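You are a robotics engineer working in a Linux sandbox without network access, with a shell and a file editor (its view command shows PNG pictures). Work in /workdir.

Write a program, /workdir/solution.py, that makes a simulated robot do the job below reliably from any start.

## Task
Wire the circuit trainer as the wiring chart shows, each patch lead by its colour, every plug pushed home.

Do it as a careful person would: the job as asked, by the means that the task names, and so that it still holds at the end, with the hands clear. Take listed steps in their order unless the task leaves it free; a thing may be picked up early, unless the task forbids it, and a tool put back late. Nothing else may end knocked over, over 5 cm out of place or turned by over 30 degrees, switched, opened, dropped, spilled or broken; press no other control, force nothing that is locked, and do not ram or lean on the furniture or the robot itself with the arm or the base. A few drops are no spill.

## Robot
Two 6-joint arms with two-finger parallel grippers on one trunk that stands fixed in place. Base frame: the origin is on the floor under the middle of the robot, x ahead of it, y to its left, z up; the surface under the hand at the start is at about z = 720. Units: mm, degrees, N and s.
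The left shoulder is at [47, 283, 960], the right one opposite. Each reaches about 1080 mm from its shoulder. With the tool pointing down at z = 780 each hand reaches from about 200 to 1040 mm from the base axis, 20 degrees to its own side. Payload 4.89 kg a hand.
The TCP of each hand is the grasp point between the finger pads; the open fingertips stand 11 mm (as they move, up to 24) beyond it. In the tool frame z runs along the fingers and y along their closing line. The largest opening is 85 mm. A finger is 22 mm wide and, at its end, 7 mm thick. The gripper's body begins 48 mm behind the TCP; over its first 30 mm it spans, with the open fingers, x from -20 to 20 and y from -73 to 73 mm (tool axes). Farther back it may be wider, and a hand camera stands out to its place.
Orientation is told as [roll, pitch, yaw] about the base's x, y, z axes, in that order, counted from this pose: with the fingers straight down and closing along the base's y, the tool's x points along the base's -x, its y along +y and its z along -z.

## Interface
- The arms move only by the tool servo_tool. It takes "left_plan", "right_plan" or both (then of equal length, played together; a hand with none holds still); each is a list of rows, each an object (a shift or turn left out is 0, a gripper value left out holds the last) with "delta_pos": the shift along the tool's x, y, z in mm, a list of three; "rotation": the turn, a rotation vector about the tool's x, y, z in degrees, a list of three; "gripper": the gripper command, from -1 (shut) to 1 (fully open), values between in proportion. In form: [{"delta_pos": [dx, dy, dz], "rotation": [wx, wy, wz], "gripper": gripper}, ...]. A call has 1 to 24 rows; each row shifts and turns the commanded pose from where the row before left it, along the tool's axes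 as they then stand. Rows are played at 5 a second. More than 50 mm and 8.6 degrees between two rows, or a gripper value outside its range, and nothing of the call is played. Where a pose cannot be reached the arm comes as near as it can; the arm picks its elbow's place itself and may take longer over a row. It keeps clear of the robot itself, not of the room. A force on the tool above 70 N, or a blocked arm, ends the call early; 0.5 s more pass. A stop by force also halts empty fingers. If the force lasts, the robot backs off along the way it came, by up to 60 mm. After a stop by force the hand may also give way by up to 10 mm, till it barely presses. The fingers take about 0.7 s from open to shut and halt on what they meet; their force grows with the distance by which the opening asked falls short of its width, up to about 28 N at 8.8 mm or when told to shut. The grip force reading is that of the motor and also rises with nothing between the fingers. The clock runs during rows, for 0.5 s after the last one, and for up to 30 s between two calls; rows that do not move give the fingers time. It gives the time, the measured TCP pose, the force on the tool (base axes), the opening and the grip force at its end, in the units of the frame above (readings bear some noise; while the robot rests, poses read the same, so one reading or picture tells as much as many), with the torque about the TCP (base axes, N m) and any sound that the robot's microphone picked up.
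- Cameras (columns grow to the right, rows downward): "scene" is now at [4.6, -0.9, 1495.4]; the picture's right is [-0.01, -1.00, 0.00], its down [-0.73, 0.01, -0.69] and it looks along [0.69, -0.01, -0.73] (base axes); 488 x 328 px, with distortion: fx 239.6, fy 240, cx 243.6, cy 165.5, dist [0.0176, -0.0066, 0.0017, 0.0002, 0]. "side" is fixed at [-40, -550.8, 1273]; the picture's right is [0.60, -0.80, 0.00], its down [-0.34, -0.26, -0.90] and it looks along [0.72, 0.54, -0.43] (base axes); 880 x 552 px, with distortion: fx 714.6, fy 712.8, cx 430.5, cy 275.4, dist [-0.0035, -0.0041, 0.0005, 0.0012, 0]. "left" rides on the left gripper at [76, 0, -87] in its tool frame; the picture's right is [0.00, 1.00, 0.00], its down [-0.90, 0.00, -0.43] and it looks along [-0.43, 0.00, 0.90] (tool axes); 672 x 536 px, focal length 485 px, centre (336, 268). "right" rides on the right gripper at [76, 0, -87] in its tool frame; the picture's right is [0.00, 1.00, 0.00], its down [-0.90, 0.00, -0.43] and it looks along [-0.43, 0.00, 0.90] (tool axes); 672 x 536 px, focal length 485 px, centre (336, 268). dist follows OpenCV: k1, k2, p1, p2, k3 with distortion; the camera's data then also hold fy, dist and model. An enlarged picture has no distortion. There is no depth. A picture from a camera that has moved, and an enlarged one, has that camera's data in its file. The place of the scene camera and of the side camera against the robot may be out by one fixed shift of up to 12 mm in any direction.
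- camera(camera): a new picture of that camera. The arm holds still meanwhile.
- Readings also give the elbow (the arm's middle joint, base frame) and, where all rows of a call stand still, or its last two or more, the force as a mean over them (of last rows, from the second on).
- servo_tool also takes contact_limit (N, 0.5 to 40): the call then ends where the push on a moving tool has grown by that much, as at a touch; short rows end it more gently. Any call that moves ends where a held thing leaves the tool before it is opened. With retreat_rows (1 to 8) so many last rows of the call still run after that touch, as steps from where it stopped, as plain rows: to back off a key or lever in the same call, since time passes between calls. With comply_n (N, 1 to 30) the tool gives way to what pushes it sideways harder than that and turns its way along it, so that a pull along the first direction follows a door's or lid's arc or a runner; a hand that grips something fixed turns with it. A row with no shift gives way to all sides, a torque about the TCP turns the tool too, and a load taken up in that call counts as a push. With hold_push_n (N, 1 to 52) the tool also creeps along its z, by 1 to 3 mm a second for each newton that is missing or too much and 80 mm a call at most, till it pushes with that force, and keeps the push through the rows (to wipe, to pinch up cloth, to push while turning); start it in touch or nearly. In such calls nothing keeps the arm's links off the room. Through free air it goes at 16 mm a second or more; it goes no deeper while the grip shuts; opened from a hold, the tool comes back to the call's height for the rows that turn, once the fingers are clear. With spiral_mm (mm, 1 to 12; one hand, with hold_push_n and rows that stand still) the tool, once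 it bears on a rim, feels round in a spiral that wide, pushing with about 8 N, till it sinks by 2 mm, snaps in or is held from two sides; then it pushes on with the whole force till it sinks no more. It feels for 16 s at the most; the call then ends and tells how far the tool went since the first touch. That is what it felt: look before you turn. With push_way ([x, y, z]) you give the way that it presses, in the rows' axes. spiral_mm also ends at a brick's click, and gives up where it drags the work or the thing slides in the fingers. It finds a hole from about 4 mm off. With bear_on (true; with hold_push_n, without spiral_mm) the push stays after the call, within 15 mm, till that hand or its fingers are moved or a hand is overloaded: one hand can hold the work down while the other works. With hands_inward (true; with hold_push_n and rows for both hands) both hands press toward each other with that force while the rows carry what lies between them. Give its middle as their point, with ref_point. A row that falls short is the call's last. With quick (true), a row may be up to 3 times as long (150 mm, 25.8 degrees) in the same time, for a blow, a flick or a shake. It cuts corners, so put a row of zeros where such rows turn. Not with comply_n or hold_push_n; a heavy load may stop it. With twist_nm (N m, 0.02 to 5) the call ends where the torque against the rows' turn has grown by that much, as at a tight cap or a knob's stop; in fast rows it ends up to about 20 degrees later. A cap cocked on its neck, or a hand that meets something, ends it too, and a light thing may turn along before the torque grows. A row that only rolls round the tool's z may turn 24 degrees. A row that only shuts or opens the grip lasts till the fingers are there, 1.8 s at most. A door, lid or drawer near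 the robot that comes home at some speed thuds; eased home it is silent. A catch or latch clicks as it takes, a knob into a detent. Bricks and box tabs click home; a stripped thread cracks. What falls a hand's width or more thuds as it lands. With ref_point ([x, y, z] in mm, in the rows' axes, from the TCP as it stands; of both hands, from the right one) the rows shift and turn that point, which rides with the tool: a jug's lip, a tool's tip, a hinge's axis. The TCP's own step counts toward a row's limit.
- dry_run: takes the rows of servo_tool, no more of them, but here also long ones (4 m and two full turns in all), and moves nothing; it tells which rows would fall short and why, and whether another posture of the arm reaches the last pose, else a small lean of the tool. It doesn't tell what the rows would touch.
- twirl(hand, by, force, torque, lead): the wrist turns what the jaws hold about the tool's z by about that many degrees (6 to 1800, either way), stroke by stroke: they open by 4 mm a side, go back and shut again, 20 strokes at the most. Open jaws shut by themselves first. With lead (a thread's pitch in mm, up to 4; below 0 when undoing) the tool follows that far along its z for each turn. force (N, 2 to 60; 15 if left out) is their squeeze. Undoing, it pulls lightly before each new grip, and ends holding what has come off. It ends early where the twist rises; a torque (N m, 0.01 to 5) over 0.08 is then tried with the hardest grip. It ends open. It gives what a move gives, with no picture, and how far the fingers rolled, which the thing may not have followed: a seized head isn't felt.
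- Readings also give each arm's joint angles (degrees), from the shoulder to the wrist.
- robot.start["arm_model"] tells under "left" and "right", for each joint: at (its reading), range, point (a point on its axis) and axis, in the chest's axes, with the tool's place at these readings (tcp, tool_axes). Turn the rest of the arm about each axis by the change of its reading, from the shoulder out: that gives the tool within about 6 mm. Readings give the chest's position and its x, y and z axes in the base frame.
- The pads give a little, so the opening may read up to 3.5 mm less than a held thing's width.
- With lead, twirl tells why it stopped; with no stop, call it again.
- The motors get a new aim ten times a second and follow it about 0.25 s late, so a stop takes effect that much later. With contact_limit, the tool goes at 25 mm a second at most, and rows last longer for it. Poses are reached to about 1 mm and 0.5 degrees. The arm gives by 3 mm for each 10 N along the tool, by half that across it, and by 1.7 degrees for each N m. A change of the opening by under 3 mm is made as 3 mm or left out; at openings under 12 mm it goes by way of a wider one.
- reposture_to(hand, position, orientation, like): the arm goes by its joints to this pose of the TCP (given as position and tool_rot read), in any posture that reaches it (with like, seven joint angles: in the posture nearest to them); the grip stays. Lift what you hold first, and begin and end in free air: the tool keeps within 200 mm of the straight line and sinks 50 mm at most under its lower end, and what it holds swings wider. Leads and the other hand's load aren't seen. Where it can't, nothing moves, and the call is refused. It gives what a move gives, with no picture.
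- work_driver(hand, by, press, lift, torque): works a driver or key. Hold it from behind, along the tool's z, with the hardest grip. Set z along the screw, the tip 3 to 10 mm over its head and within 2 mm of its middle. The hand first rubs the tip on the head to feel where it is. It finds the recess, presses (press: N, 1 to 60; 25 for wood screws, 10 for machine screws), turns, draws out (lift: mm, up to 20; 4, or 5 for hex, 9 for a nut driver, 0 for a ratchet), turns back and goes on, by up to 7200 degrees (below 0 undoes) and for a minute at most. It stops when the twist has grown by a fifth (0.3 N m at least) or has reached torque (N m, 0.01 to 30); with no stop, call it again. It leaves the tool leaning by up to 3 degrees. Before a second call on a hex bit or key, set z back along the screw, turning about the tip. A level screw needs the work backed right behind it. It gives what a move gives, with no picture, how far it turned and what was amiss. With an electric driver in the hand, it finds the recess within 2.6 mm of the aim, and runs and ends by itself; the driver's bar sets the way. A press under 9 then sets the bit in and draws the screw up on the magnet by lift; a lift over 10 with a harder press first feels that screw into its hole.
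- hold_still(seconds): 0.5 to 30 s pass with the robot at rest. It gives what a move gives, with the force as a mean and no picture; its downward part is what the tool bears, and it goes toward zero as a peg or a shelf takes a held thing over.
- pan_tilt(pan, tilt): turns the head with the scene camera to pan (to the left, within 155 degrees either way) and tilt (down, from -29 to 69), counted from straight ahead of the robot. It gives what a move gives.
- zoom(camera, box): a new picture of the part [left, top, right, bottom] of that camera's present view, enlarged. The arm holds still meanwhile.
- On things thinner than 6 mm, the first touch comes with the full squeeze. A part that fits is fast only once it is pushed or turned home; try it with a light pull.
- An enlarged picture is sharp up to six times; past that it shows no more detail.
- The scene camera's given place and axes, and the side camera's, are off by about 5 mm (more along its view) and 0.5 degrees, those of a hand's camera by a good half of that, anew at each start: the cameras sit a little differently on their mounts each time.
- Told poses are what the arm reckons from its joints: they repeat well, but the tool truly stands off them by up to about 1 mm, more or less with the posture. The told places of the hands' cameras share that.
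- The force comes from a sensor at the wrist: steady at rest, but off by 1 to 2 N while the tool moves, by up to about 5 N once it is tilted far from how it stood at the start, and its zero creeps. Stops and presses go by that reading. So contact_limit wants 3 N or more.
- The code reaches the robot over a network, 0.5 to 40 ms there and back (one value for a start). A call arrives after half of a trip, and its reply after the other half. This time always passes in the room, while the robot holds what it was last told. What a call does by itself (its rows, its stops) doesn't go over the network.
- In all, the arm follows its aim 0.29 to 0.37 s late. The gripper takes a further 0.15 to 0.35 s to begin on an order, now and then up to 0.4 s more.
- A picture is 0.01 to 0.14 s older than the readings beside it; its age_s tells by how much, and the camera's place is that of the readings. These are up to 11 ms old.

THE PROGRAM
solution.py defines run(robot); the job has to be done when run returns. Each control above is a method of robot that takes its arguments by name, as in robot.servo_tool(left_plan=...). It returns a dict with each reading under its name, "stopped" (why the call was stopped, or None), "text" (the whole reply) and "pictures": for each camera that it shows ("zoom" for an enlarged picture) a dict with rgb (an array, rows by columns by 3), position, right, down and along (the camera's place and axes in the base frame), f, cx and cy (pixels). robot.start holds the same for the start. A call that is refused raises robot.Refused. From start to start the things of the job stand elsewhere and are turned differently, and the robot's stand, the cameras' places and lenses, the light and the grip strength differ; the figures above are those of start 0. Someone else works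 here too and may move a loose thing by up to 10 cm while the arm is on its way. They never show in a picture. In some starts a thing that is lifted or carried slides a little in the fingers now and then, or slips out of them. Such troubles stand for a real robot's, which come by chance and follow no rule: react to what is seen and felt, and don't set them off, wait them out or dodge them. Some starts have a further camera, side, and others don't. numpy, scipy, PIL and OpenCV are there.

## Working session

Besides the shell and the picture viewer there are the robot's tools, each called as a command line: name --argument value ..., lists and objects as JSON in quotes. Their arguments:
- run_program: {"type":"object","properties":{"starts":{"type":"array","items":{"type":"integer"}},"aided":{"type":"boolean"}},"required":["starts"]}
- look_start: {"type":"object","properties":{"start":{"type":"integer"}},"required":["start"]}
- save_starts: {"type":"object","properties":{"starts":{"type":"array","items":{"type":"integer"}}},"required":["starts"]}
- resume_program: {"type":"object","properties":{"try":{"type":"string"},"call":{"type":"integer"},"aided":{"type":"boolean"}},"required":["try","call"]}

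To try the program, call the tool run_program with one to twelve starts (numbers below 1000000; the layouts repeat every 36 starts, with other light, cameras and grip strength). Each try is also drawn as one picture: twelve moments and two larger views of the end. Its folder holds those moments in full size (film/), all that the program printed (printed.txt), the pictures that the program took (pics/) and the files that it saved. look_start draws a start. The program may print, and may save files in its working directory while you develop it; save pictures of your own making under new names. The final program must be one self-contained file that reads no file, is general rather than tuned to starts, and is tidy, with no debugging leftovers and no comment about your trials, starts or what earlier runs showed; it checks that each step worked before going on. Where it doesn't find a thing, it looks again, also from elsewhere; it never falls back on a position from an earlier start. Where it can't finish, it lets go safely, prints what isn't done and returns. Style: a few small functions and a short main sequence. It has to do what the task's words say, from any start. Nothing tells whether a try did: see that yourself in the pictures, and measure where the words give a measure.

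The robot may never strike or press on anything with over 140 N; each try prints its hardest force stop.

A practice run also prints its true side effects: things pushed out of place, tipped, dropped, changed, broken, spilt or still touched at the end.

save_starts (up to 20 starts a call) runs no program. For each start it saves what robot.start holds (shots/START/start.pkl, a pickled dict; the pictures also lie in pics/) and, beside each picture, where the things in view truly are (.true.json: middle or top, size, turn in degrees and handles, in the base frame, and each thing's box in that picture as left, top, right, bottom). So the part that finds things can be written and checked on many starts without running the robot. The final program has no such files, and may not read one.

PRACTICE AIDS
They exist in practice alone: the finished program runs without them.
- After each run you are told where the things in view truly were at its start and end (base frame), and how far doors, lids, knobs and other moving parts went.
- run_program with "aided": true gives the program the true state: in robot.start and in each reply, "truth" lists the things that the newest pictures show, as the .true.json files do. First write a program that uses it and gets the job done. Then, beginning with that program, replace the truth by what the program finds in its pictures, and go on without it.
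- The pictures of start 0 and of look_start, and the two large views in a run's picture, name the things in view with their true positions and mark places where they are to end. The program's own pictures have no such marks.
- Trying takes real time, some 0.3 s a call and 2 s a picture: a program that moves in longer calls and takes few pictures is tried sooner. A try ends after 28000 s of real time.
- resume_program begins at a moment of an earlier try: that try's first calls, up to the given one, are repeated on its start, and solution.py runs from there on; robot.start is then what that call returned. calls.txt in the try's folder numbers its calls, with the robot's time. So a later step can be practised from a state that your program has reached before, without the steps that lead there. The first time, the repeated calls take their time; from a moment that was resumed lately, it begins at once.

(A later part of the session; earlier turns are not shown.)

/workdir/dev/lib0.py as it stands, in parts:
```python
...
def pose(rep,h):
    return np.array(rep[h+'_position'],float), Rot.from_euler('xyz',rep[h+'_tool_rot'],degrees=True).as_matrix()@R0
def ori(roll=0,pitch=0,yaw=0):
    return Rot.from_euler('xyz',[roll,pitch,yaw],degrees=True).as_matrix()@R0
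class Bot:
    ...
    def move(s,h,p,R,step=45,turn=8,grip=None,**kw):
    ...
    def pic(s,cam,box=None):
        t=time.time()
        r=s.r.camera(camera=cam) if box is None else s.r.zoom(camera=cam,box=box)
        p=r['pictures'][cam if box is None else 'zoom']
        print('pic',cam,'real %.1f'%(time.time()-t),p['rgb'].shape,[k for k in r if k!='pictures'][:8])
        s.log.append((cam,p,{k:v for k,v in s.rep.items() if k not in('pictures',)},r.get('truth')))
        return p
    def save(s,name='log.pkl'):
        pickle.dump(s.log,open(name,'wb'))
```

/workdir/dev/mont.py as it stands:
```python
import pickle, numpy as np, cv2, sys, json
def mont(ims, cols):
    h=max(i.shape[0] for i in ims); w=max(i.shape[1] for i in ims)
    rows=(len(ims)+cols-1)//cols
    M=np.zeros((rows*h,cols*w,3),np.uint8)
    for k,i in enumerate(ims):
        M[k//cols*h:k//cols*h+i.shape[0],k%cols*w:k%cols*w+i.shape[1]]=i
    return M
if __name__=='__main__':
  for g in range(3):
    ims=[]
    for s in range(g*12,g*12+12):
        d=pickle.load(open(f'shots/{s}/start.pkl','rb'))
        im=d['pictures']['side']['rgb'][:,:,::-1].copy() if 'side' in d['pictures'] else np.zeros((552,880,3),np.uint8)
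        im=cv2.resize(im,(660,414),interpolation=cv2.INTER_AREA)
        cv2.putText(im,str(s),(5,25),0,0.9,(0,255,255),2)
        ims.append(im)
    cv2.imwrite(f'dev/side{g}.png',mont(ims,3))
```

View /workdir/dev/a.png

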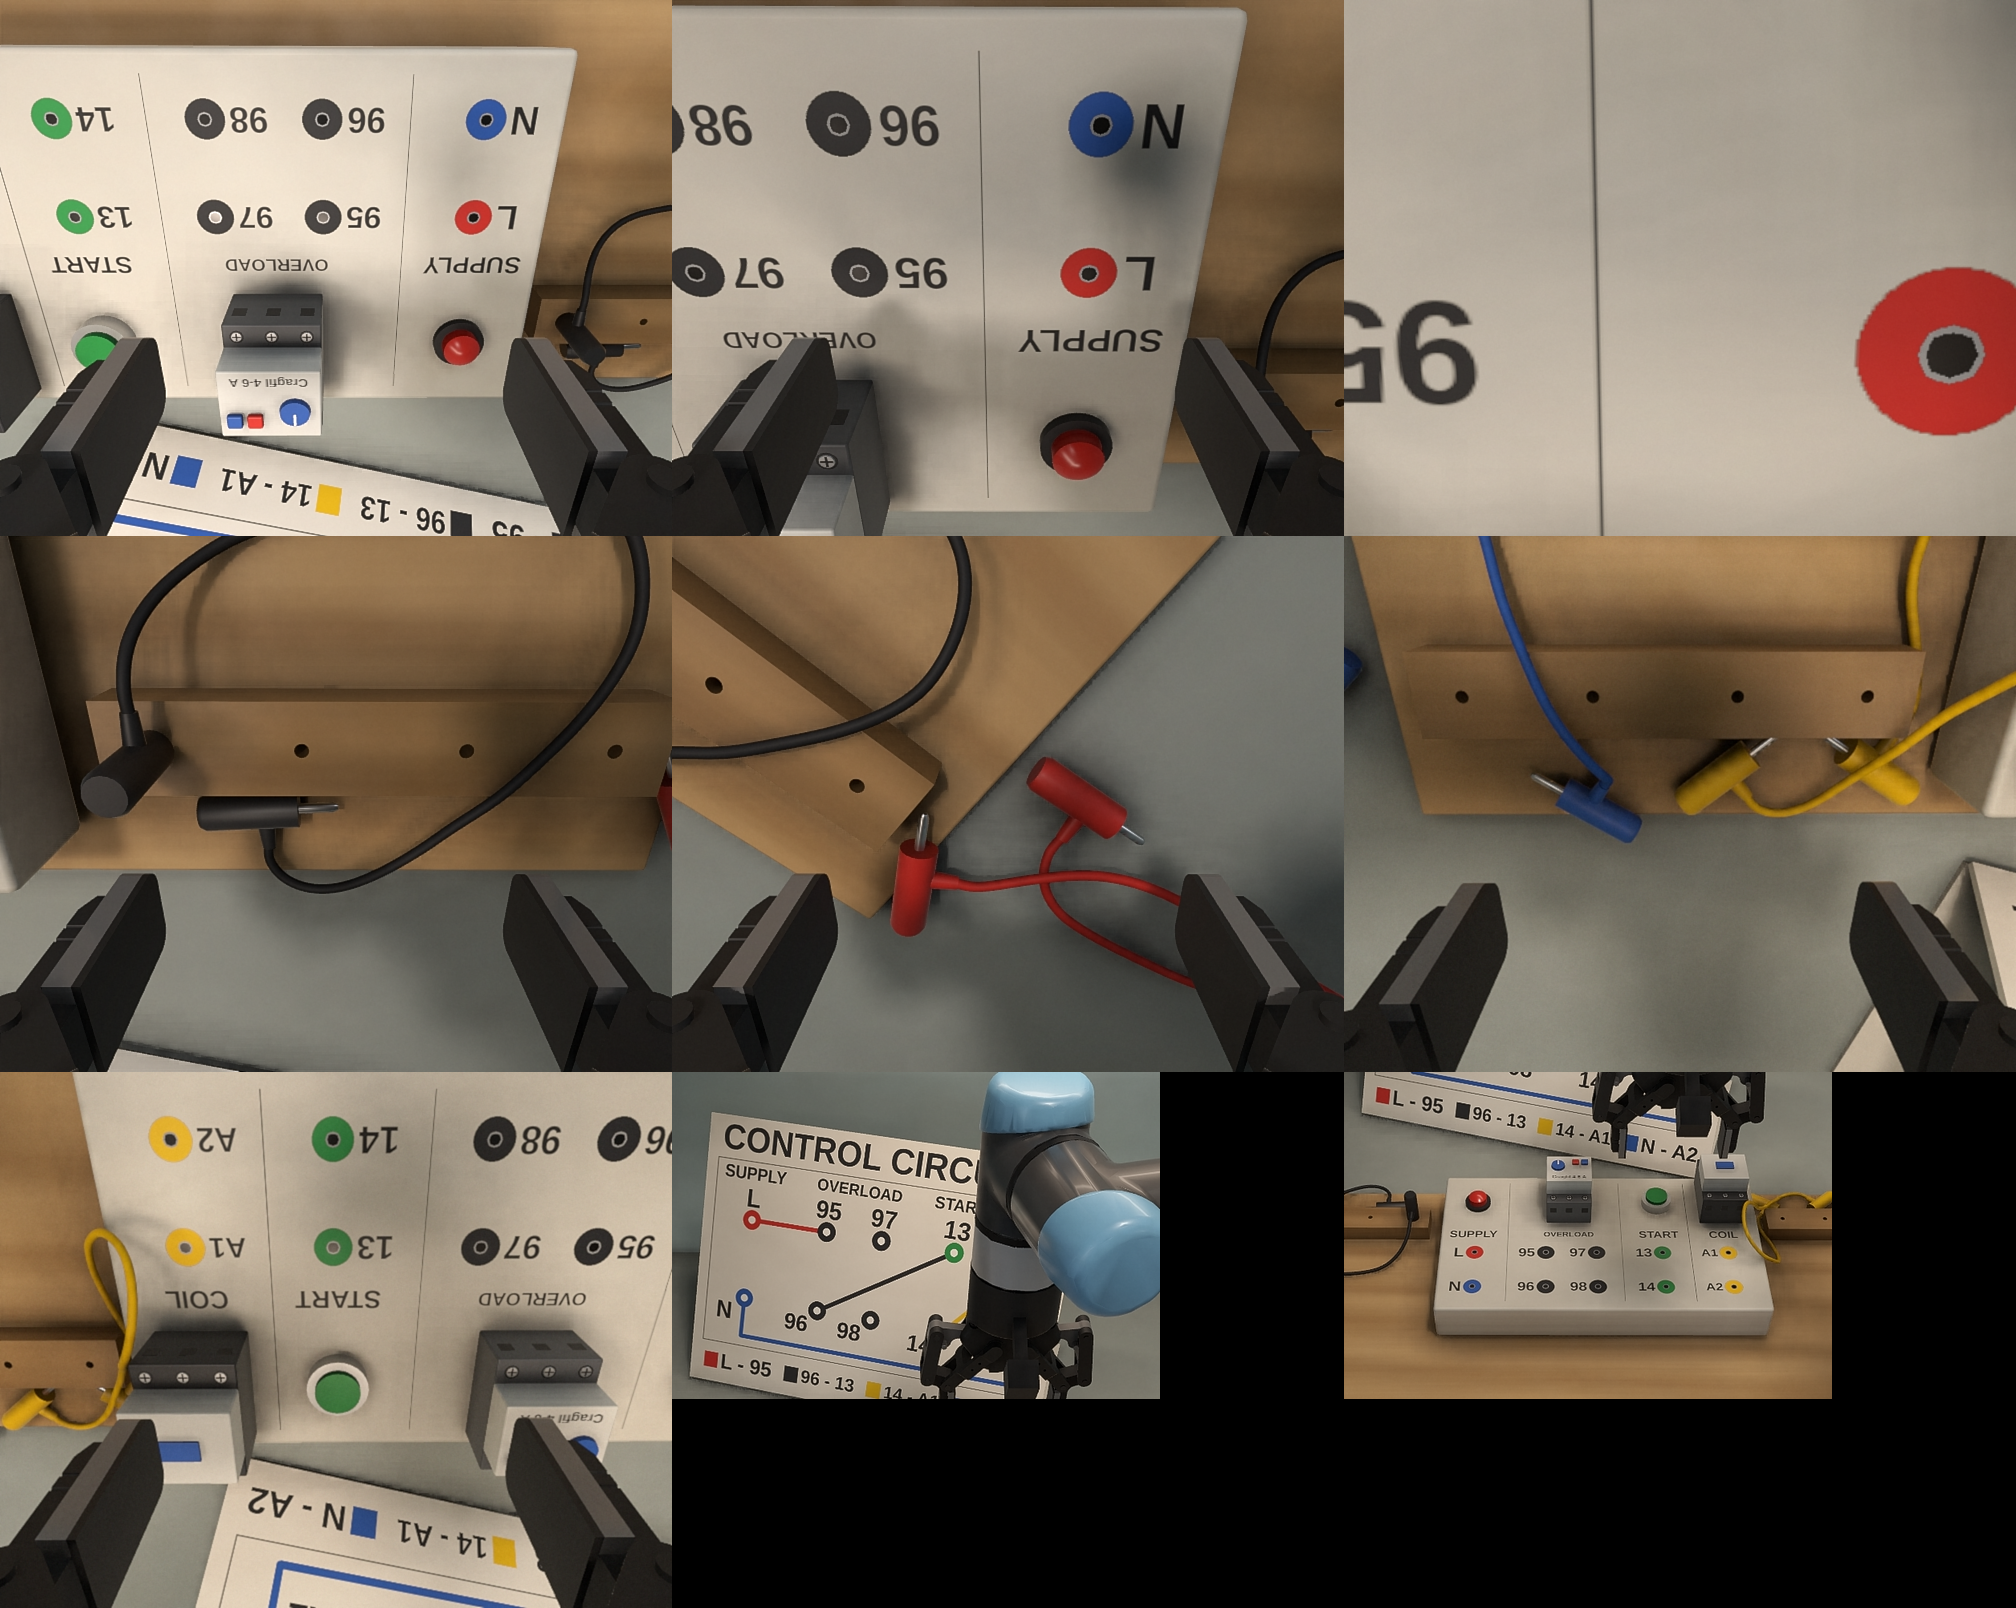

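```bash
cd /workdir; cat > dev/geo.py <<'E'
import sys; sys.path.insert(0,'dev')
from mont import *
from scipy.optimize import least_squares
from scipy.spatial.transform import Rotation as Rot
L=pickle.load(open('runs/003_start0/log.pkl','rb'))
def ray(p,u,v):
    d=np.array(p['right'])*(u-p['cx'])/p['f']+np.array(p['down'])*(v-p['cy'])/p['f']+np.array(p['along']); return np.array(p['position']),d/np.linalg.norm(d)
def tri(obs):
    A=np.zeros((3,3));b=np.zeros(3)
    for k,u,v in obs:
        o,d=ray(L[k][1],u,v);M=np.eye(3)-np.outer(d,d);A+=M;b+=M@o
    return np.linalg.solve(A,b)
def onz(k,u,v,z):
    o,d=ray(L[k][1],u,v); return o+d*(z-o[2])/d[2]
c=np.array([668,-50,0])
print(tri([(0,485.5,119),(1,1101-672,125)])-c, tri([(0,322,119),(1,838-672,124)])-c,tri([(0,473,217),(1,1089-672,273)])-c)
for n,u,v in [('N',485.5,119),('96',322,119),('98',204.5,119),('14',51,118.5),('L',473,217),('95',323,217),('97',215,216.5),('13',75,216.5),('corner',577,50)]: print(n,(onz(0,u,v,769)-c).round(1))
for n,u,v in [('A2',171,1139),('14',333,1139),('98',495,1139),('96',620,1139),('A1',185,1247),('13',333,1247),('97',481,1247)]: print(n,(onz(6,u,v-1072,769)-c).round(1))
for u,v in [(301,751),(466,751),(615,751),(86,701),(100,796)]: print('rack',(onz(3,u,v-536,747)-c).round(1))
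for u,v in [(1461,696),(1592,696),(1737,696),(1867,696),(1405,651),(1925,651),(1423,738),(1910,738)]: print('rack',(onz(5,u-1344,v-536,747)-c).round(1))
for u,v in [(198,813),(300,812),(341,807),(250,796),(250,830),(268,830),(268,856)]: print('blackplug',(onz(3,u,v-536,735.5)).round(1))
for l in L: print({k:v for k,v in l[1].items() if k!='rgb'})
E
python3 dev/geo.py
```

```text
[-63.69078367 126.01844117 765.81720622] [-64.74402956  54.08958022 771.95257483] [-19.54188412 124.96587179 770.09724812]
N [-64.3 125.1 769. ]
96 [-64.2  54.  769. ]
98 [-64.2   3.  769. ]
14 [-64.4 -63.5 769. ]
L [-19.4 125.1 769. ]
95 [-19.4  53.9 769. ]
97 [-19.6   2.8 769. ]
13 [-19.6 -63.4 769. ]
corner [-91.6 159.  769. ]
A2 [ -67.  -128.7  769. ]
14 [-67.  -61.1 769. ]
98 [-67.    6.5 769. ]
96 [-67.   58.5 769. ]
A1 [ -21.3 -129.   769. ]
13 [-21.3 -61.2 769. ]
97 [-21.3   6.5 769. ]
rack [ 52.3 239.2 747. ]
rack [ 52.2 289.2 747. ]
rack [ 52.2 334.3 747. ]
rack [ 37.  177.4 747. ]
rack [ 67.3 175.1 747. ]
rack [  51.  -338.2  747. ]
rack [  51.  -291.7  747. ]
rack [  50.9 -240.3  747. ]
rack [  50.9 -194.2  747. ]
rack [  35.6 -354.3  747. ]
rack [  35.5 -177.   747. ]
rack [  66.5 -355.1  747. ]
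rack [  66.4 -175.8  747. ]
blackplug [747.  151.8 735.5]
blackplug [746.6 187.3 735.5]
blackplug [744.6 201.5 735.5]
blackplug [740.5 170.4 735.5]
blackplug [753.7 169.4 735.5]
blackplug [753.7 175.7 735.5]
blackplug [764.4 175.1 735.5]
{'position': array([571.9,   9.8, 987.1]), 'right': array([-3.0e-04,  1.0e+00,  1.4e-03]), 'down': array([ 9.035e-01, -3.000e-04,  4.287e-01]), 'along': array([ 0.4287,  0.0013, -0.9035]), 'f': 485.1, 'cx': 336.0, 'cy': 268.0, 'age_s': 0.044}
{'position': array([582.2,  50. , 906.5]), 'right': array([ 0.    ,  1.    , -0.0011]), 'down': array([9.034e-01, 4.000e-04, 4.289e-01]), 'along': array([ 0.4289, -0.001 , -0.9034]), 'f': 485.1, 'cx': 336.0, 'cy': 268.0, 'age_s': 0.024}
{'position': array([582.2,  50. , 906.5]), 'right': array([ 0.   ,  1.   , -0.001]), 'down': array([9.034e-01, 4.000e-04, 4.289e-01]), 'along': array([ 4.289e-01, -9.000e-04, -9.034e-01]), 'f': 1625.2, 'cx': 336.0, 'cy': 335.0, 'age_s': 0.044}
{'position': array([671.8, 200. , 886.7]), 'right': array([ 1.0e-04,  1.0e+00, -1.3e-03]), 'down': array([9.036e-01, 6.000e-04, 4.284e-01]), 'along': array([ 0.4284, -0.0012, -0.9036]), 'f': 485.1, 'cx': 336.0, 'cy': 268.0, 'age_s': 0.031}
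{'position': array([648.5, 281.1, 876.9]), 'right': array([-0.6456,  0.7636, -0.0096]), 'down': array([0.6856, 0.585 , 0.4332]), 'along': array([ 0.3365,  0.2731, -0.9013]), 'f': 485.1, 'cx': 336.0, 'cy': 268.0, 'age_s': 0.033}
{'position': array([ 679.9, -310.5,  918.8]), 'right': array([-4.e-04,  1.e+00, -3.e-04]), 'down': array([9.037e-01, 5.000e-04, 4.282e-01]), 'along': array([ 0.4282, -0.    , -0.9037]), 'f': 485.1, 'cx': 336.0, 'cy': 268.0, 'age_s': 0.031}
{'position': array([ 589.3, -109.3,  987.7]), 'right': array([ 1.0e-04,  1.0e+00, -2.3e-03]), 'down': array([9.021e-01, 8.000e-04, 4.314e-01]), 'along': array([ 0.4314, -0.0022, -0.9021]), 'f': 485.1, 'cx': 336.0, 'cy': 268.0, 'age_s': 0.04}
{'position': array([ 4.6000e+00, -9.0000e-01,  1.4954e+03]), 'right': array([-0.0099, -1.    ,  0.    ]), 'down': array([-0.7272,  0.0073, -0.6864]), 'along': array([ 0.6864, -0.0068, -0.7272]), 'f': 975.0, 'cx': 218.0, 'cy': 429.6, 'age_s': 0.044}
{'position': array([ 4.6000e+00, -9.0000e-01,  1.4954e+03]), 'right': array([-0.0099, -1.    ,  0.    ]), 'down': array([-0.7271,  0.0072, -0.6864]), 'along': array([ 0.6864, -0.0068, -0.7272]), 'f': 975.0, 'cx': 218.0, 'cy': 165.8, 'age_s': 0.041}
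```

```bash
cd /workdir; cat > dev/kin.py <<'E'
def unit(v):
    v = np.asarray(v, float)
    return v / np.maximum(np.linalg.norm(v, axis=-1, keepdims=True), 1e-9)


def dot(a, b):
    return np.sum(a * b, axis=-1)


def wrap(angle):
    return (angle + 180.0) % 360.0 - 180.0

UP = np.array([0.0, 0.0, 1.0])

class Arm:
    """Closed-form kinematics of one arm, in the posture that it starts in."""

    def __init__(self, start, hand):
        model = start["arm_model"][hand]
        used = [0, 1, 3, 4, 5, 6]
        chest = np.array(start["chest position"])
        point = np.array(model["point"])[used] + chest
        axis = np.array(model["axis"])[used]
        tcp, tool = np.array(model["tcp"]) + chest, np.array(model["tool_axes"]).T
        self.base, across = point[0], axis[1]
        in_plane = lambda v: np.linalg.norm(v - across * (v @ across))
        self.hand_length = (tcp - point[4]) @ tool[:, 2]
        wrist = tcp - self.hand_length * tool[:, 2]
        self.upper, self.fore = in_plane(point[2] - point[1]), in_plane(point[3] - point[2])
        self.link = in_plane(wrist - point[4])
        self.offset = (wrist - self.base) @ across
        self.elbow_offset = (point[2] - self.base) @ across
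        outward = np.cross(across, UP)
        self.sign = np.sign([axis[0, 2], 1, axis[2] @ across, axis[3] @ across, axis[4] @ outward, axis[5] @ tool[:, 2]])
        self.at, self.range = np.array(model["at"])[used], np.array(model["range"])[used]
        self.zero = self.angles(tcp[None], tool[None])[0][0]

    def angles(self, p, R):
        z = R[..., 2]
        wrist = p - self.hand_length * z
        flat = wrist - self.base
        heading = np.arctan2(flat[:, 1], flat[:, 0]) - np.arcsin(np.clip(self.offset / np.hypot(flat[:, 0], flat[:, 1]), -1, 1))
        out = np.stack([np.cos(heading), np.sin(heading), 0 * heading], -1)
        across = np.cross(UP, out)
        link = unit(np.cross(z, across))
        knuckle = wrist - self.link * link
        u, w = dot(knuckle - self.base, out), knuckle[:, 2] - self.base[2]
        bend = np.arccos(np.clip((u * u + w * w - self.upper ** 2 - self.fore ** 2) / (2 * self.upper * self.fore), -1, 1))
        lift = np.arctan2(u, w) - np.arctan2(self.fore * np.sin(bend), self.upper + self.fore * np.cos(bend))
        nod = np.arctan2(dot(link, out), link[:, 2]) - lift - bend
        swing = -np.arccos(np.clip(dot(z, across), -1, 1))
        roll = np.arctan2(dot(link, R[..., 1]), -dot(link, R[..., 0]))
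        elbow = self.base + self.upper * (out * np.sin(lift)[:, None] + UP * np.cos(lift)[:, None]) + self.elbow_offset * across
        joints = np.stack([elbow, knuckle - (self.offset - self.elbow_offset) * across, knuckle, wrist], 1)
        return np.degrees(np.stack([heading, lift, bend, nod, swing, roll], -1)), joints

    def solve(self, p, R):
        g, joints = self.angles(p, R)
        middle = self.range.mean(1)
        q = middle + wrap(self.at + self.sign * (g - self.zero) - middle)
        return q, joints
E
cat > dev/t1.py <<'E'
import pickle,numpy as np
exec(open('dev/lib0.py').read()); exec(open('dev/kin.py').read())
s=pickle.load(open('shots/0/start.pkl','rb'))
def fk(h,q):
    m=s['arm_model'][h]; R=np.eye(3);t=np.zeros(3)
    for i,j in enumerate([0,1,3,4,5,6]):
        Ri=Rot.from_rotvec(np.array(m['axis'][j])*(q[i]-m['at'][j]),degrees=True).as_matrix(); p=np.array(m['point'][j])
        t=t+R@(p-Ri@p); R=R@Ri
    return R@np.array(m['tcp'])+t+s['chest position'],R@np.array(m['tool_axes']).T
for h in ['left','right']:
    A=Arm(s,h); print(vars(A))
    for k in range(4):
        q=A.at+np.random.uniform(-40,40,6)
        p,R=fk(h,q); print(np.round(A.solve(p[None],R[None])[0][0]-q,2))
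E
python3 dev/t1.py
```

```text
{'base': array([ 60.2, 420.1, 960.1]), 'hand_length': np.float64(242.0484399999999), 'upper': np.float64(425.0259957647804), 'fore': np.float64(392.02960260457536), 'link': np.float64(99.95912040318252), 'offset': np.float64(-134.04378837630364), 'elbow_offset': np.float64(-7.054490000000027), 'sign': array([-1.,  1.,  1., -1.,  1., -1.]), 'at': array([ 5.33, 15.54, 81.72, 97.23, 90.01,  5.32]), 'range': array([[-170.,  170.],
       [ -95.,  112.],
       [   2.,  164.],
       [ -66.,  273.],
       [-170.,  170.],
       [-175.,  175.]]), 'zero': array([ -5.33002183,  15.53589134,  81.73222604,  -7.23852889,
       -89.99125156,  -5.32429677])}
[-0. -0.  0. -0. -0. -0.]
[ 0.  0. -0.  0.  0. -0.]
[ 0.  0. -0. -0. -0.  0.]
[-0. -0.  0. -0.  0.  0.]
{'base': array([  60.2, -419.9,  960.1]), 'hand_length': np.float64(242.09596000000005), 'upper': np.float64(425.05369133773695), 'fore': np.float64(392.02954501423125), 'link': np.float64(99.98239093394928), 'offset': np.float64(133.96878529743321), 'elbow_offset': np.float64(6.9753099999999755), 'sign': array([ 1.,  1.,  1., -1., -1.,  1.]), 'at': array([-10.12,  16.71,  83.1 ,  99.75,  89.96, -10.1 ]), 'range': array([[-170.,  170.],
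       [ -95.,  112.],
       [   2.,  164.],
       [ -66.,  273.],
       [-170.,  170.],
       [-175.,  175.]]), 'zero': array([-10.11929341,  16.70357982,  83.10989464,  -9.75365036,
       -89.95829605, -10.10787781])}
[ 0.    0.   -0.01 -0.   -0.    0.  ]
[-0.   -0.    0.01  0.   -0.   -0.  ]
[-0.  0. -0. -0.  0.  0.]
[-0. -0.  0. -0. -0. -0.]
```

```bash
cd /workdir; cat dev/lib0.py dev/kin.py > solution.py; cat >> solution.py <<'E'
def G(w): return w/85*2-1
def frame(z,x):
    z=unit(z); x=unit(x-z*(x@z)); return np.stack([x,np.cross(z,x),z],1)
def plugs(b,col):
    r=b.r.camera(camera='scene')
    print('   TRUTH',[(t['centre'],t['yaw'],t['tilt']) for t in r['truth'] if t['name']==col+' patch plug'],[(t['centre'],t['yaw']) for t in r['truth'] if 'circuit' in t['name']])
def run(robot):
    b=Bot(robot)
    c=np.array([668,-50,0.])
    h='left'
    b.move(h,[723,145,850],ori(),grip=G(30))
    b.move(h,[723,145,787],ori(),step=20)
    b.pic(h)
    b.move(h,[723,145,787],ori(),grip=-1); print(b.rep['left_gripper_force'])
    b.pic(h)
    for z in (790,793,797,805,850):
        b.move(h,[723,145,z],ori(),step=20)
    plugs(b,'black')
    b.pic(h)
    s=c+[-65,55,0]
    b.move(h,s+[0,0,850],ori())
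    b.move(h,s+[0,0,828],ori())
    b.pic(h); plugs(b,'black')
    for z in np.arange(824,800,-2):
        b.move(h,s+[0,0,z],ori())
        if 'sound' in b.rep['text']: print(b.rep['text'][-200:])
        if b.rep['left_force'][2]>45: break
    b.pic(h); plugs(b,'black')
    b.move(h,pose(b.rep,h)[0],ori(),grip=G(30))
    b.move(h,s+[0,0,900],ori()); plugs(b,'black')
    b.pic(h)
    # lying red
    pin=unit([0.09,1,0]); 
    cen=np.array([689,352,726.5])
    a=np.radians(45)
    z=pin*np.sin(a)-UP*np.cos(a)
    R=frame(z,pin)
    grip=cen-pin*15
    corner=grip-UP*5.3
    p=corner+R[:,0]*11-R[:,2]*23
    b.move(h,[690,330,900],ori(0,0,-45))
    b.move(h,p+[0,0,80],R,grip=G(25))
    b.pic(h)
    b.move(h,p+[0,0,10],R,step=25)
    b.move(h,p,R,contact_limit=5)
    b.pic(h)
    b.move(h,p,R,grip=-1)
    b.pic(h); plugs(b,'red')
    b.move(h,p+[0,0,110],R,step=20)
    b.pic(h); plugs(b,'red')
    b.save()
E
```

```text
(no output)
```

run_program --starts '[0]' --aided true

```text
start 0: the program ran to its end; ended at 37 s after 46 calls; force stops 0; side effects: wr red a is still touched; picture: runs/004_start0/film.png
truly, at the start (base frame, mm): red patch lead middle [707.0, 416.0, 734.0]; red patch plug middle [689.0, 352.0, 726.0], turned -175.0 degrees; red patch plug middle [744.0, 319.0, 735.0], turned 119.0 degrees; black patch lead middle [703.0, 220.0, 741.0]; black patch plug middle [748.0, 178.0, 735.0], turned 3.0 degrees; black patch plug middle [723.0, 145.0, 757.0], turned -90.0 degrees; yellow patch lead middle [701.0, -222.0, 763.0]; yellow patch plug middle [752.0, -237.0, 735.0], turned 147.0 degrees; yellow patch plug middle [754.0, -290.0, 735.0], turned 39.0 degrees; blue patch lead middle [665.0, -410.0, 735.0]; blue patch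 plug middle [769.0, -349.0, 735.0], turned -33.0 degrees; blue patch plug middle [728.0, -452.0, 726.0], turned 40.0 degrees; circuit trainer middle [668.0, -50.0, 778.0], turned -90.0 degrees
truly, at the end (base frame, mm): red patch lead middle [735.0, 408.0, 794.0]; red patch plug middle [689.0, 353.0, 836.0], turned 177.0 degrees; red patch plug middle [750.0, 325.0, 733.0], turned -51.0 degrees; black patch lead middle [637.0, 137.0, 766.0]; black patch plug middle [762.0, 166.0, 735.0], turned -94.0 degrees; black patch plug middle [611.0, 3.0, 795.0], turned -125.0 degrees; yellow patch lead middle [701.0, -222.0, 763.0]; yellow patch plug middle [752.0, -237.0, 735.0], turned 147.0 degrees; yellow patch plug middle [754.0, -290.0, 736.0], turned 39.0 degrees; blue patch lead middle [665.0, -410.0, 735.0]; blue patch plug middle [769.0, -348.0, 735.0], turned -32.0 degrees; blue patch plug middle [728.0, -452.0, 727.0], turned 40.0 degrees; circuit trainer middle [668.0, -50.0, 778.0], turned -90.0 degrees; trainer kit board middle [613.0, -50.0, 733.0], turned -90.0 degrees; wiring chart middle [955.0, 0.0, 853.0], turned -106.0 degrees
1 -0.   0.1] t 17.1 real 2.4 None [] [-0.2, 3.2, 23.9] 12.9
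move left 1 err [-0.4  0.2  1. ] [-0.1 -0.1  0.1] t 17.9 real 1.7 None [] [0.3, 3.6, 25.8] 12.9
move left 1 err [-0.1 -0.1 -1.5] [-0.1  0.4 -0.4] t 18.8 real 2.6 None [] [0.1, 3.3, 22.7] 12.9
move left 1 err [-0.3 -0.4  0.5] [0.4 0.  0.1] t 19.7 real 2.2 None [] [-1.9, 2.8, 25.5] 12.9
move left 1 err [-0.3  0.   2.5] [-0.2 -0.   0.1] t 20.6 real 1.9 None [] [-2.4, 2.7, 29.6] 12.9
move left 1 err [ 0.5 -0.2  0.7] [-0.1 -0.   0.1] t 21.5 real 2.3 None [] [-3.3, 4.3, 31.1] 12.9
move left 1 err [ 0.5 -0.1  1.7] [-0.3 -0.2 -0.3] t 22.4 real 2.1 None [] [-1.8, 2.1, 33.2] 12.9
move left 1 err [ 1.  -0.4 -1.3] [ 0.  -0.1  0.2] t 23.3 real 2.5 None [] [1.0, 1.9, 30.6] 12.2
pic left real 0.8 (536, 672, 3) ['stopped', 'text', 'taken', 'truth']
   TRUTH [([762.0, 167.0, 735.0], -94.0, 90), ([605.0, 5.0, 797.0], -101.0, 4)] [([668.0, -50.0, 778.0], -90.0)]
move left 1 err [-1.6  0.6 -8.2] [ 0.3  0.1 -0. ] t 25.4 real 6.0 None [] [3.0, -0.8, 18.5] 43.2
move left 3 err [ -1.5   0.1 -43.8] [ 0.2  0.8 -0. ] t 26.5 real 4.1 stopped in row 3 (left hand): the held thing left the tool; the commanded pose is now the measured one [] [-0.1, -0.3, -0.4] 29.9
   TRUTH [([762.0, 166.0, 735.0], -94.0, 90), ([611.0, 3.0, 795.0], -125.0, 12)] [([668.0, -50.0, 778.0], -90.0)]
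pic left real 0.7 (536, 672, 3) ['stopped', 'text', 'taken', 'truth']
move left 8 err [-0.1  0.6 -0.1] [0.  0.  0.1] t 28.9 real 2.0 None [] [0.5, -0.4, -0.6] 29.9
move left 9 err [-0.5 -1.   0.6] [ 0.13  0.27 -0.07] t 31.4 real 1.9 None [] [-1.3, -2.5, 0.1] 24.8
pic left real 0.6 (536, 672, 3) ['stopped', 'text', 'taken', 'truth']
move left 3 err [ 0.4  0.4 -0.1] [ 0.17 -0.3  -0.04] t 32.7 real 1.0 None [] [-1.0, -2.1, 0.2] 24.8
move left 1 err [ 0.4  0.7 -0.3] [-0.19  0.09 -0.09] t 33.8 real 1.7 None [] [-0.7, -1.4, 0.4] 24.8
pic left real 0.6 (536, 672, 3) ['stopped', 'text', 'taken', 'truth']
move left 1 err [-0.5 -0.4  0.4] [-0.19  0.09 -0.09] t 35.4 real 3.4 None [] [-1.2, -1.7, -0.2] 12.9
pic left real 0.6 (536, 672, 3) ['stopped', 'text', 'taken', 'truth']
   TRUTH [([689.0, 353.0, 727.0], 173.0, 90), ([744.0, 318.0, 735.0], 119.0, 90)] [([668.0, -50.0, 778.0], -90.0)]
move left 6 err [-0.2 -0.5 -0.2] [0.31 0.04 0.31] t 37.3 real 5.8 None [] [-1.2, -1.6, -0.8] 12.9
pic left real 0.6 (536, 672, 3) ['stopped', 'text', 'taken', 'truth']
   TRUTH [([689.0, 353.0, 836.0], 177.0, 90), ([750.0, 325.0, 733.0], -51.0, 108)] [([668.0, -50.0, 778.0], -90.0)]
```

```bash
cd /workdir; head -32 runs/004_start0/printed.txt | cut -c1-220; cat > dev/showlog.py <<'E'
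import sys; sys.path.insert(0,'dev')
from mont import *
L=pickle.load(open(sys.argv[1]+'/log.pkl','rb'))
idx=eval(sys.argv[2]) if len(sys.argv)>2 else range(len(L))
sc=float(sys.argv[3]) if len(sys.argv)>3 else 0.66
cv2.imwrite('dev/a.png',mont([cv2.resize(L[i][1]['rgb'][:,:,::-1],None,fx=sc,fy=sc,interpolation=cv2.INTER_AREA) for i in idx],int(sys.argv[4]) if len(sys.argv)>4 else 4))
E
python3 dev/showlog.py runs/004_start0
```

```text
move left 6 err [ 0.2 -0.2  0.1] [ 0.1  0.3 -0. ] t 1.9 real 1.4 None [] [-0.2, -0.7, 0.1] 30.3
move left 4 err [-0.3 -0.1 -0.4] [ 0.1 -0.2  0. ] t 3.4 real 1.1 None [] [0.2, 0.0, 0.5] 30.3
pic left real 0.6 (536, 672, 3) ['stopped', 'text', 'taken', 'truth']
move left 1 err [-0.2 -0.1 -0.4] [ 0.  -0.2  0. ] t 5.0 real 2.7 None [] [0.0, 0.0, 0.6] 12.9
27.8
pic left real 0.7 (536, 672, 3) ['stopped', 'text', 'taken', 'truth']
move left 1 err [0.6 0.  0.2] [0.1 0.  0. ] t 6.0 real 2.3 None [] [-1.1, 0.0, -0.3] 12.9
move left 1 err [-0.1  0.   0.4] [-0.3  0.2  0. ] t 6.8 real 2.1 None [] [0.2, -0.2, -0.2] 12.9
move left 1 err [-0.1 -0.1 -0.5] [-0.3  0.2  0. ] t 7.7 real 1.7 None [] [0.1, -0.1, -0.7] 12.9
move left 1 err [0.  0.1 0.2] [ 0.2 -0.3  0. ] t 8.6 real 2.0 None [] [0.3, -0.2, -0.3] 12.9
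move left 3 err [-0.1 -0.3  0.3] [ 0.2  0.1 -0. ] t 9.9 real 3.6 None [] [0.5, -0.2, -0.8] 12.9
   TRUTH [([749.0, 178.0, 736.0], 4.0, 90), ([723.0, 145.0, 821.0], -90.0, 1)] [([668.0, -50.0, 778.0], -90.0)]
pic left real 0.7 (536, 672, 3) ['stopped', 'text', 'taken', 'truth']
move left 5 err [0.3 0.4 0. ] [-0.1 -0.1 -0. ] t 11.7 real 4.9 None [] [0.2, 0.6, -1.3] 12.9
move left 1 err [-0.7  0.6  0.3] [-0.1  0.   0. ] t 12.5 real 2.6 None [] [0.2, -0.2, -0.1] 12.9
pic left real 0.8 (536, 672, 3) ['stopped', 'text', 'taken', 'truth']
   TRUTH [([762.0, 167.0, 735.0], -94.0, 90), ([602.0, 5.0, 799.0], -90.0, 0)] [([668.0, -50.0, 778.0], -90.0)]
move left 1 err [ 0.5 -0.2  2.4] [0.1 0.  0. ] t 13.5 real 2.0 None [] [-1.1, 1.1, 5.9] 12.9
move left 1 err [ 0.9 -0.2  4.3] [0.1 0.  0. ] t 14.4 real 2.0 None [] [-2.5, 2.1, 14.7] 12.9
move left 1 err [ 1.9 -0.4  4.4] [ 0.1 -0.6  0. ] t 15.3 real 2.2 None [] [-0.2, 3.1, 23.5] 12.9
move left 1 err [ 0.2 -0.1  0.8] [-0.1 -0.1  0.1] t 16.2 real 2.2 None [] [1.1, 3.5, 23.5] 12.9
move left 1 err [-0.3  0.3 -0.7] [-0.1 -0.   0.1] t 17.1 real 2.4 None [] [-0.2, 3.2, 23.9] 12.9
move left 1 err [-0.4  0.2  1. ] [-0.1 -0.1  0.1] t 17.9 real 1.7 None [] [0.3, 3.6, 25.8] 12.9
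move left 1 err [-0.1 -0.1 -1.5] [-0.1  0.4 -0.4] t 18.8 real 2.6 None [] [0.1, 3.3, 22.7] 12.9
move left 1 err [-0.3 -0.4  0.5] [0.4 0.  0.1] t 19.7 real 2.2 None [] [-1.9, 2.8, 25.5] 12.9
move left 1 err [-0.3  0.   2.5] [-0.2 -0.   0.1] t 20.6 real 1.9 None [] [-2.4, 2.7, 29.6] 12.9
move left 1 err [ 0.5 -0.2  0.7] [-0.1 -0.   0.1] t 21.5 real 2.3 None [] [-3.3, 4.3, 31.1] 12.9
move left 1 err [ 0.5 -0.1  1.7] [-0.3 -0.2 -0.3] t 22.4 real 2.1 None [] [-1.8, 2.1, 33.2] 12.9
move left 1 err [ 1.  -0.4 -1.3] [ 0.  -0.1  0.2] t 23.3 real 2.5 None [] [1.0, 1.9, 30.6] 12.2
pic left real 0.8 (536, 672, 3) ['stopped', 'text', 'taken', 'truth']
   TRUTH [([762.0, 167.0, 735.0], -94.0, 90), ([605.0, 5.0, 797.0], -101.0, 4)] [([668.0, -50.0, 778.0], -90.0)]
move left 1 err [-1.6  0.6 -8.2] [ 0.3  0.1 -0. ] t 25.4 real 6.0 None [] [3.0, -0.8, 18.5] 43.2
```

View /workdir/dev/a.png

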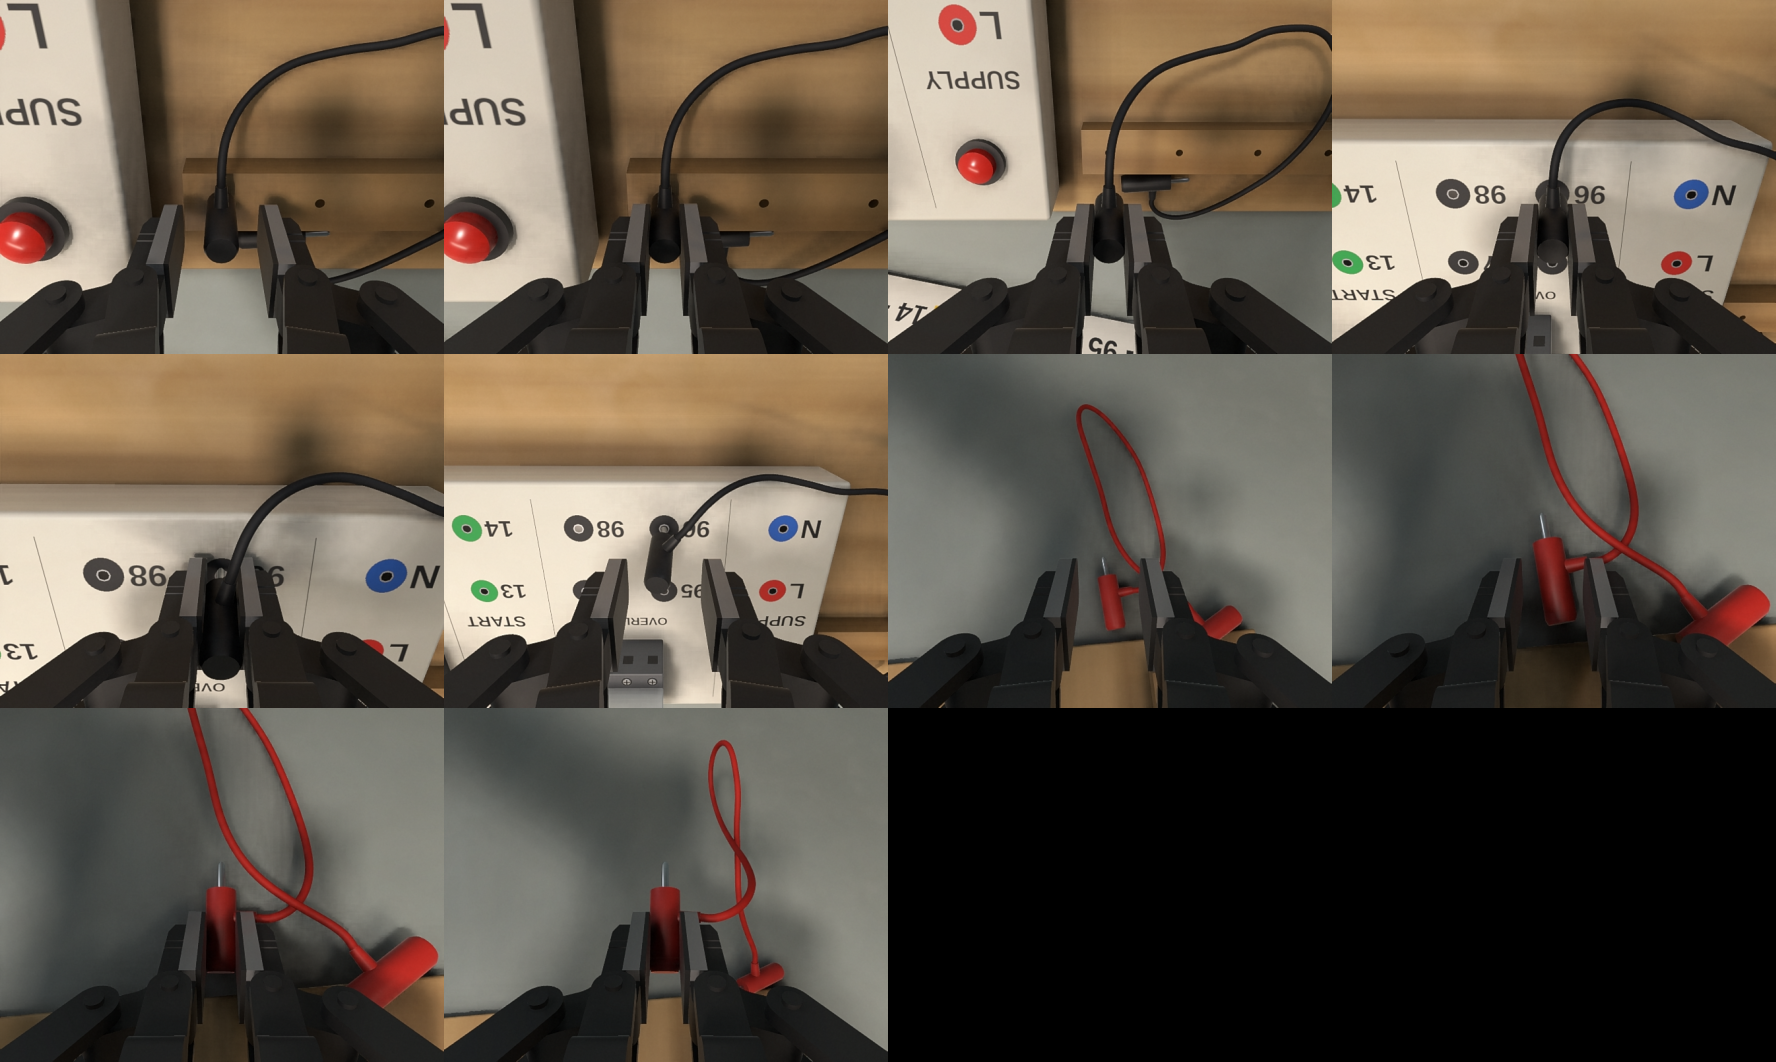

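```bash
cd /workdir; cat dev/lib0.py dev/kin.py > solution.py; cat >> solution.py <<'E'
def G(w): return w/85*2-1
def frame(z,x):
    z=unit(z); x=unit(x-z*(x@z)); return np.stack([x,np.cross(z,x),z],1)
CAM=np.array([76,0,-87.]); LOOK=unit([-.43,0,.9])
def run(robot):
    b=Bot(robot)
    t=[t for t in robot.start['truth'] if 'circuit' in t['name']][0]
    c=np.array(t['centre'])+[-42,0,-5]
    for h,s in (('left',1),('right',-1)):
        home=pose(b.rep,h)
        for yaw,pitch,roll,d in [(0,0,0,300),(0,-25,0,260),(-50,0,0,260),(-100,0,0,260),(-100,-15,0,200),(-50,-20,-20,260),(0,-20,15,260),(50,-10,0,260),(0,0,0,180),(0,-40,0,220)]:
            R=ori(s*roll,pitch,s*yaw)
            p=c-R@LOOK*d-R@CAM
            b.move(h,p,R); b.rep=robot.hold_still(seconds=0.5)
            b.pic(h)
        b.move(h,[450,s*450,1050],ori())
    # profiles: right camera looks at left gripper
    R=ori(0,-25,0); R=frame(np.array([0,1,-0.3]),np.array([0,0,1.]))
    tgt=np.array([480,100,1000.])
    b.move('left',tgt-[0,0,40],ori(0,0,-90),grip=G(13))
    Rl=Rot.from_rotvec([0,0,90],degrees=True).as_matrix()@ori(0,-75,0)
    b.move('right',tgt-Rl@LOOK*330-Rl@CAM,Rl)
    b.pic('right')
    b.move('left',tgt-[0,0,40],ori(0,0,-90),grip=-1); b.pic('right')
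    b.move('left',tgt-[0,0,40],ori(0,0,0),grip=G(13)); b.pic('right')
    b.save()
E
```

```text
(no output)
```

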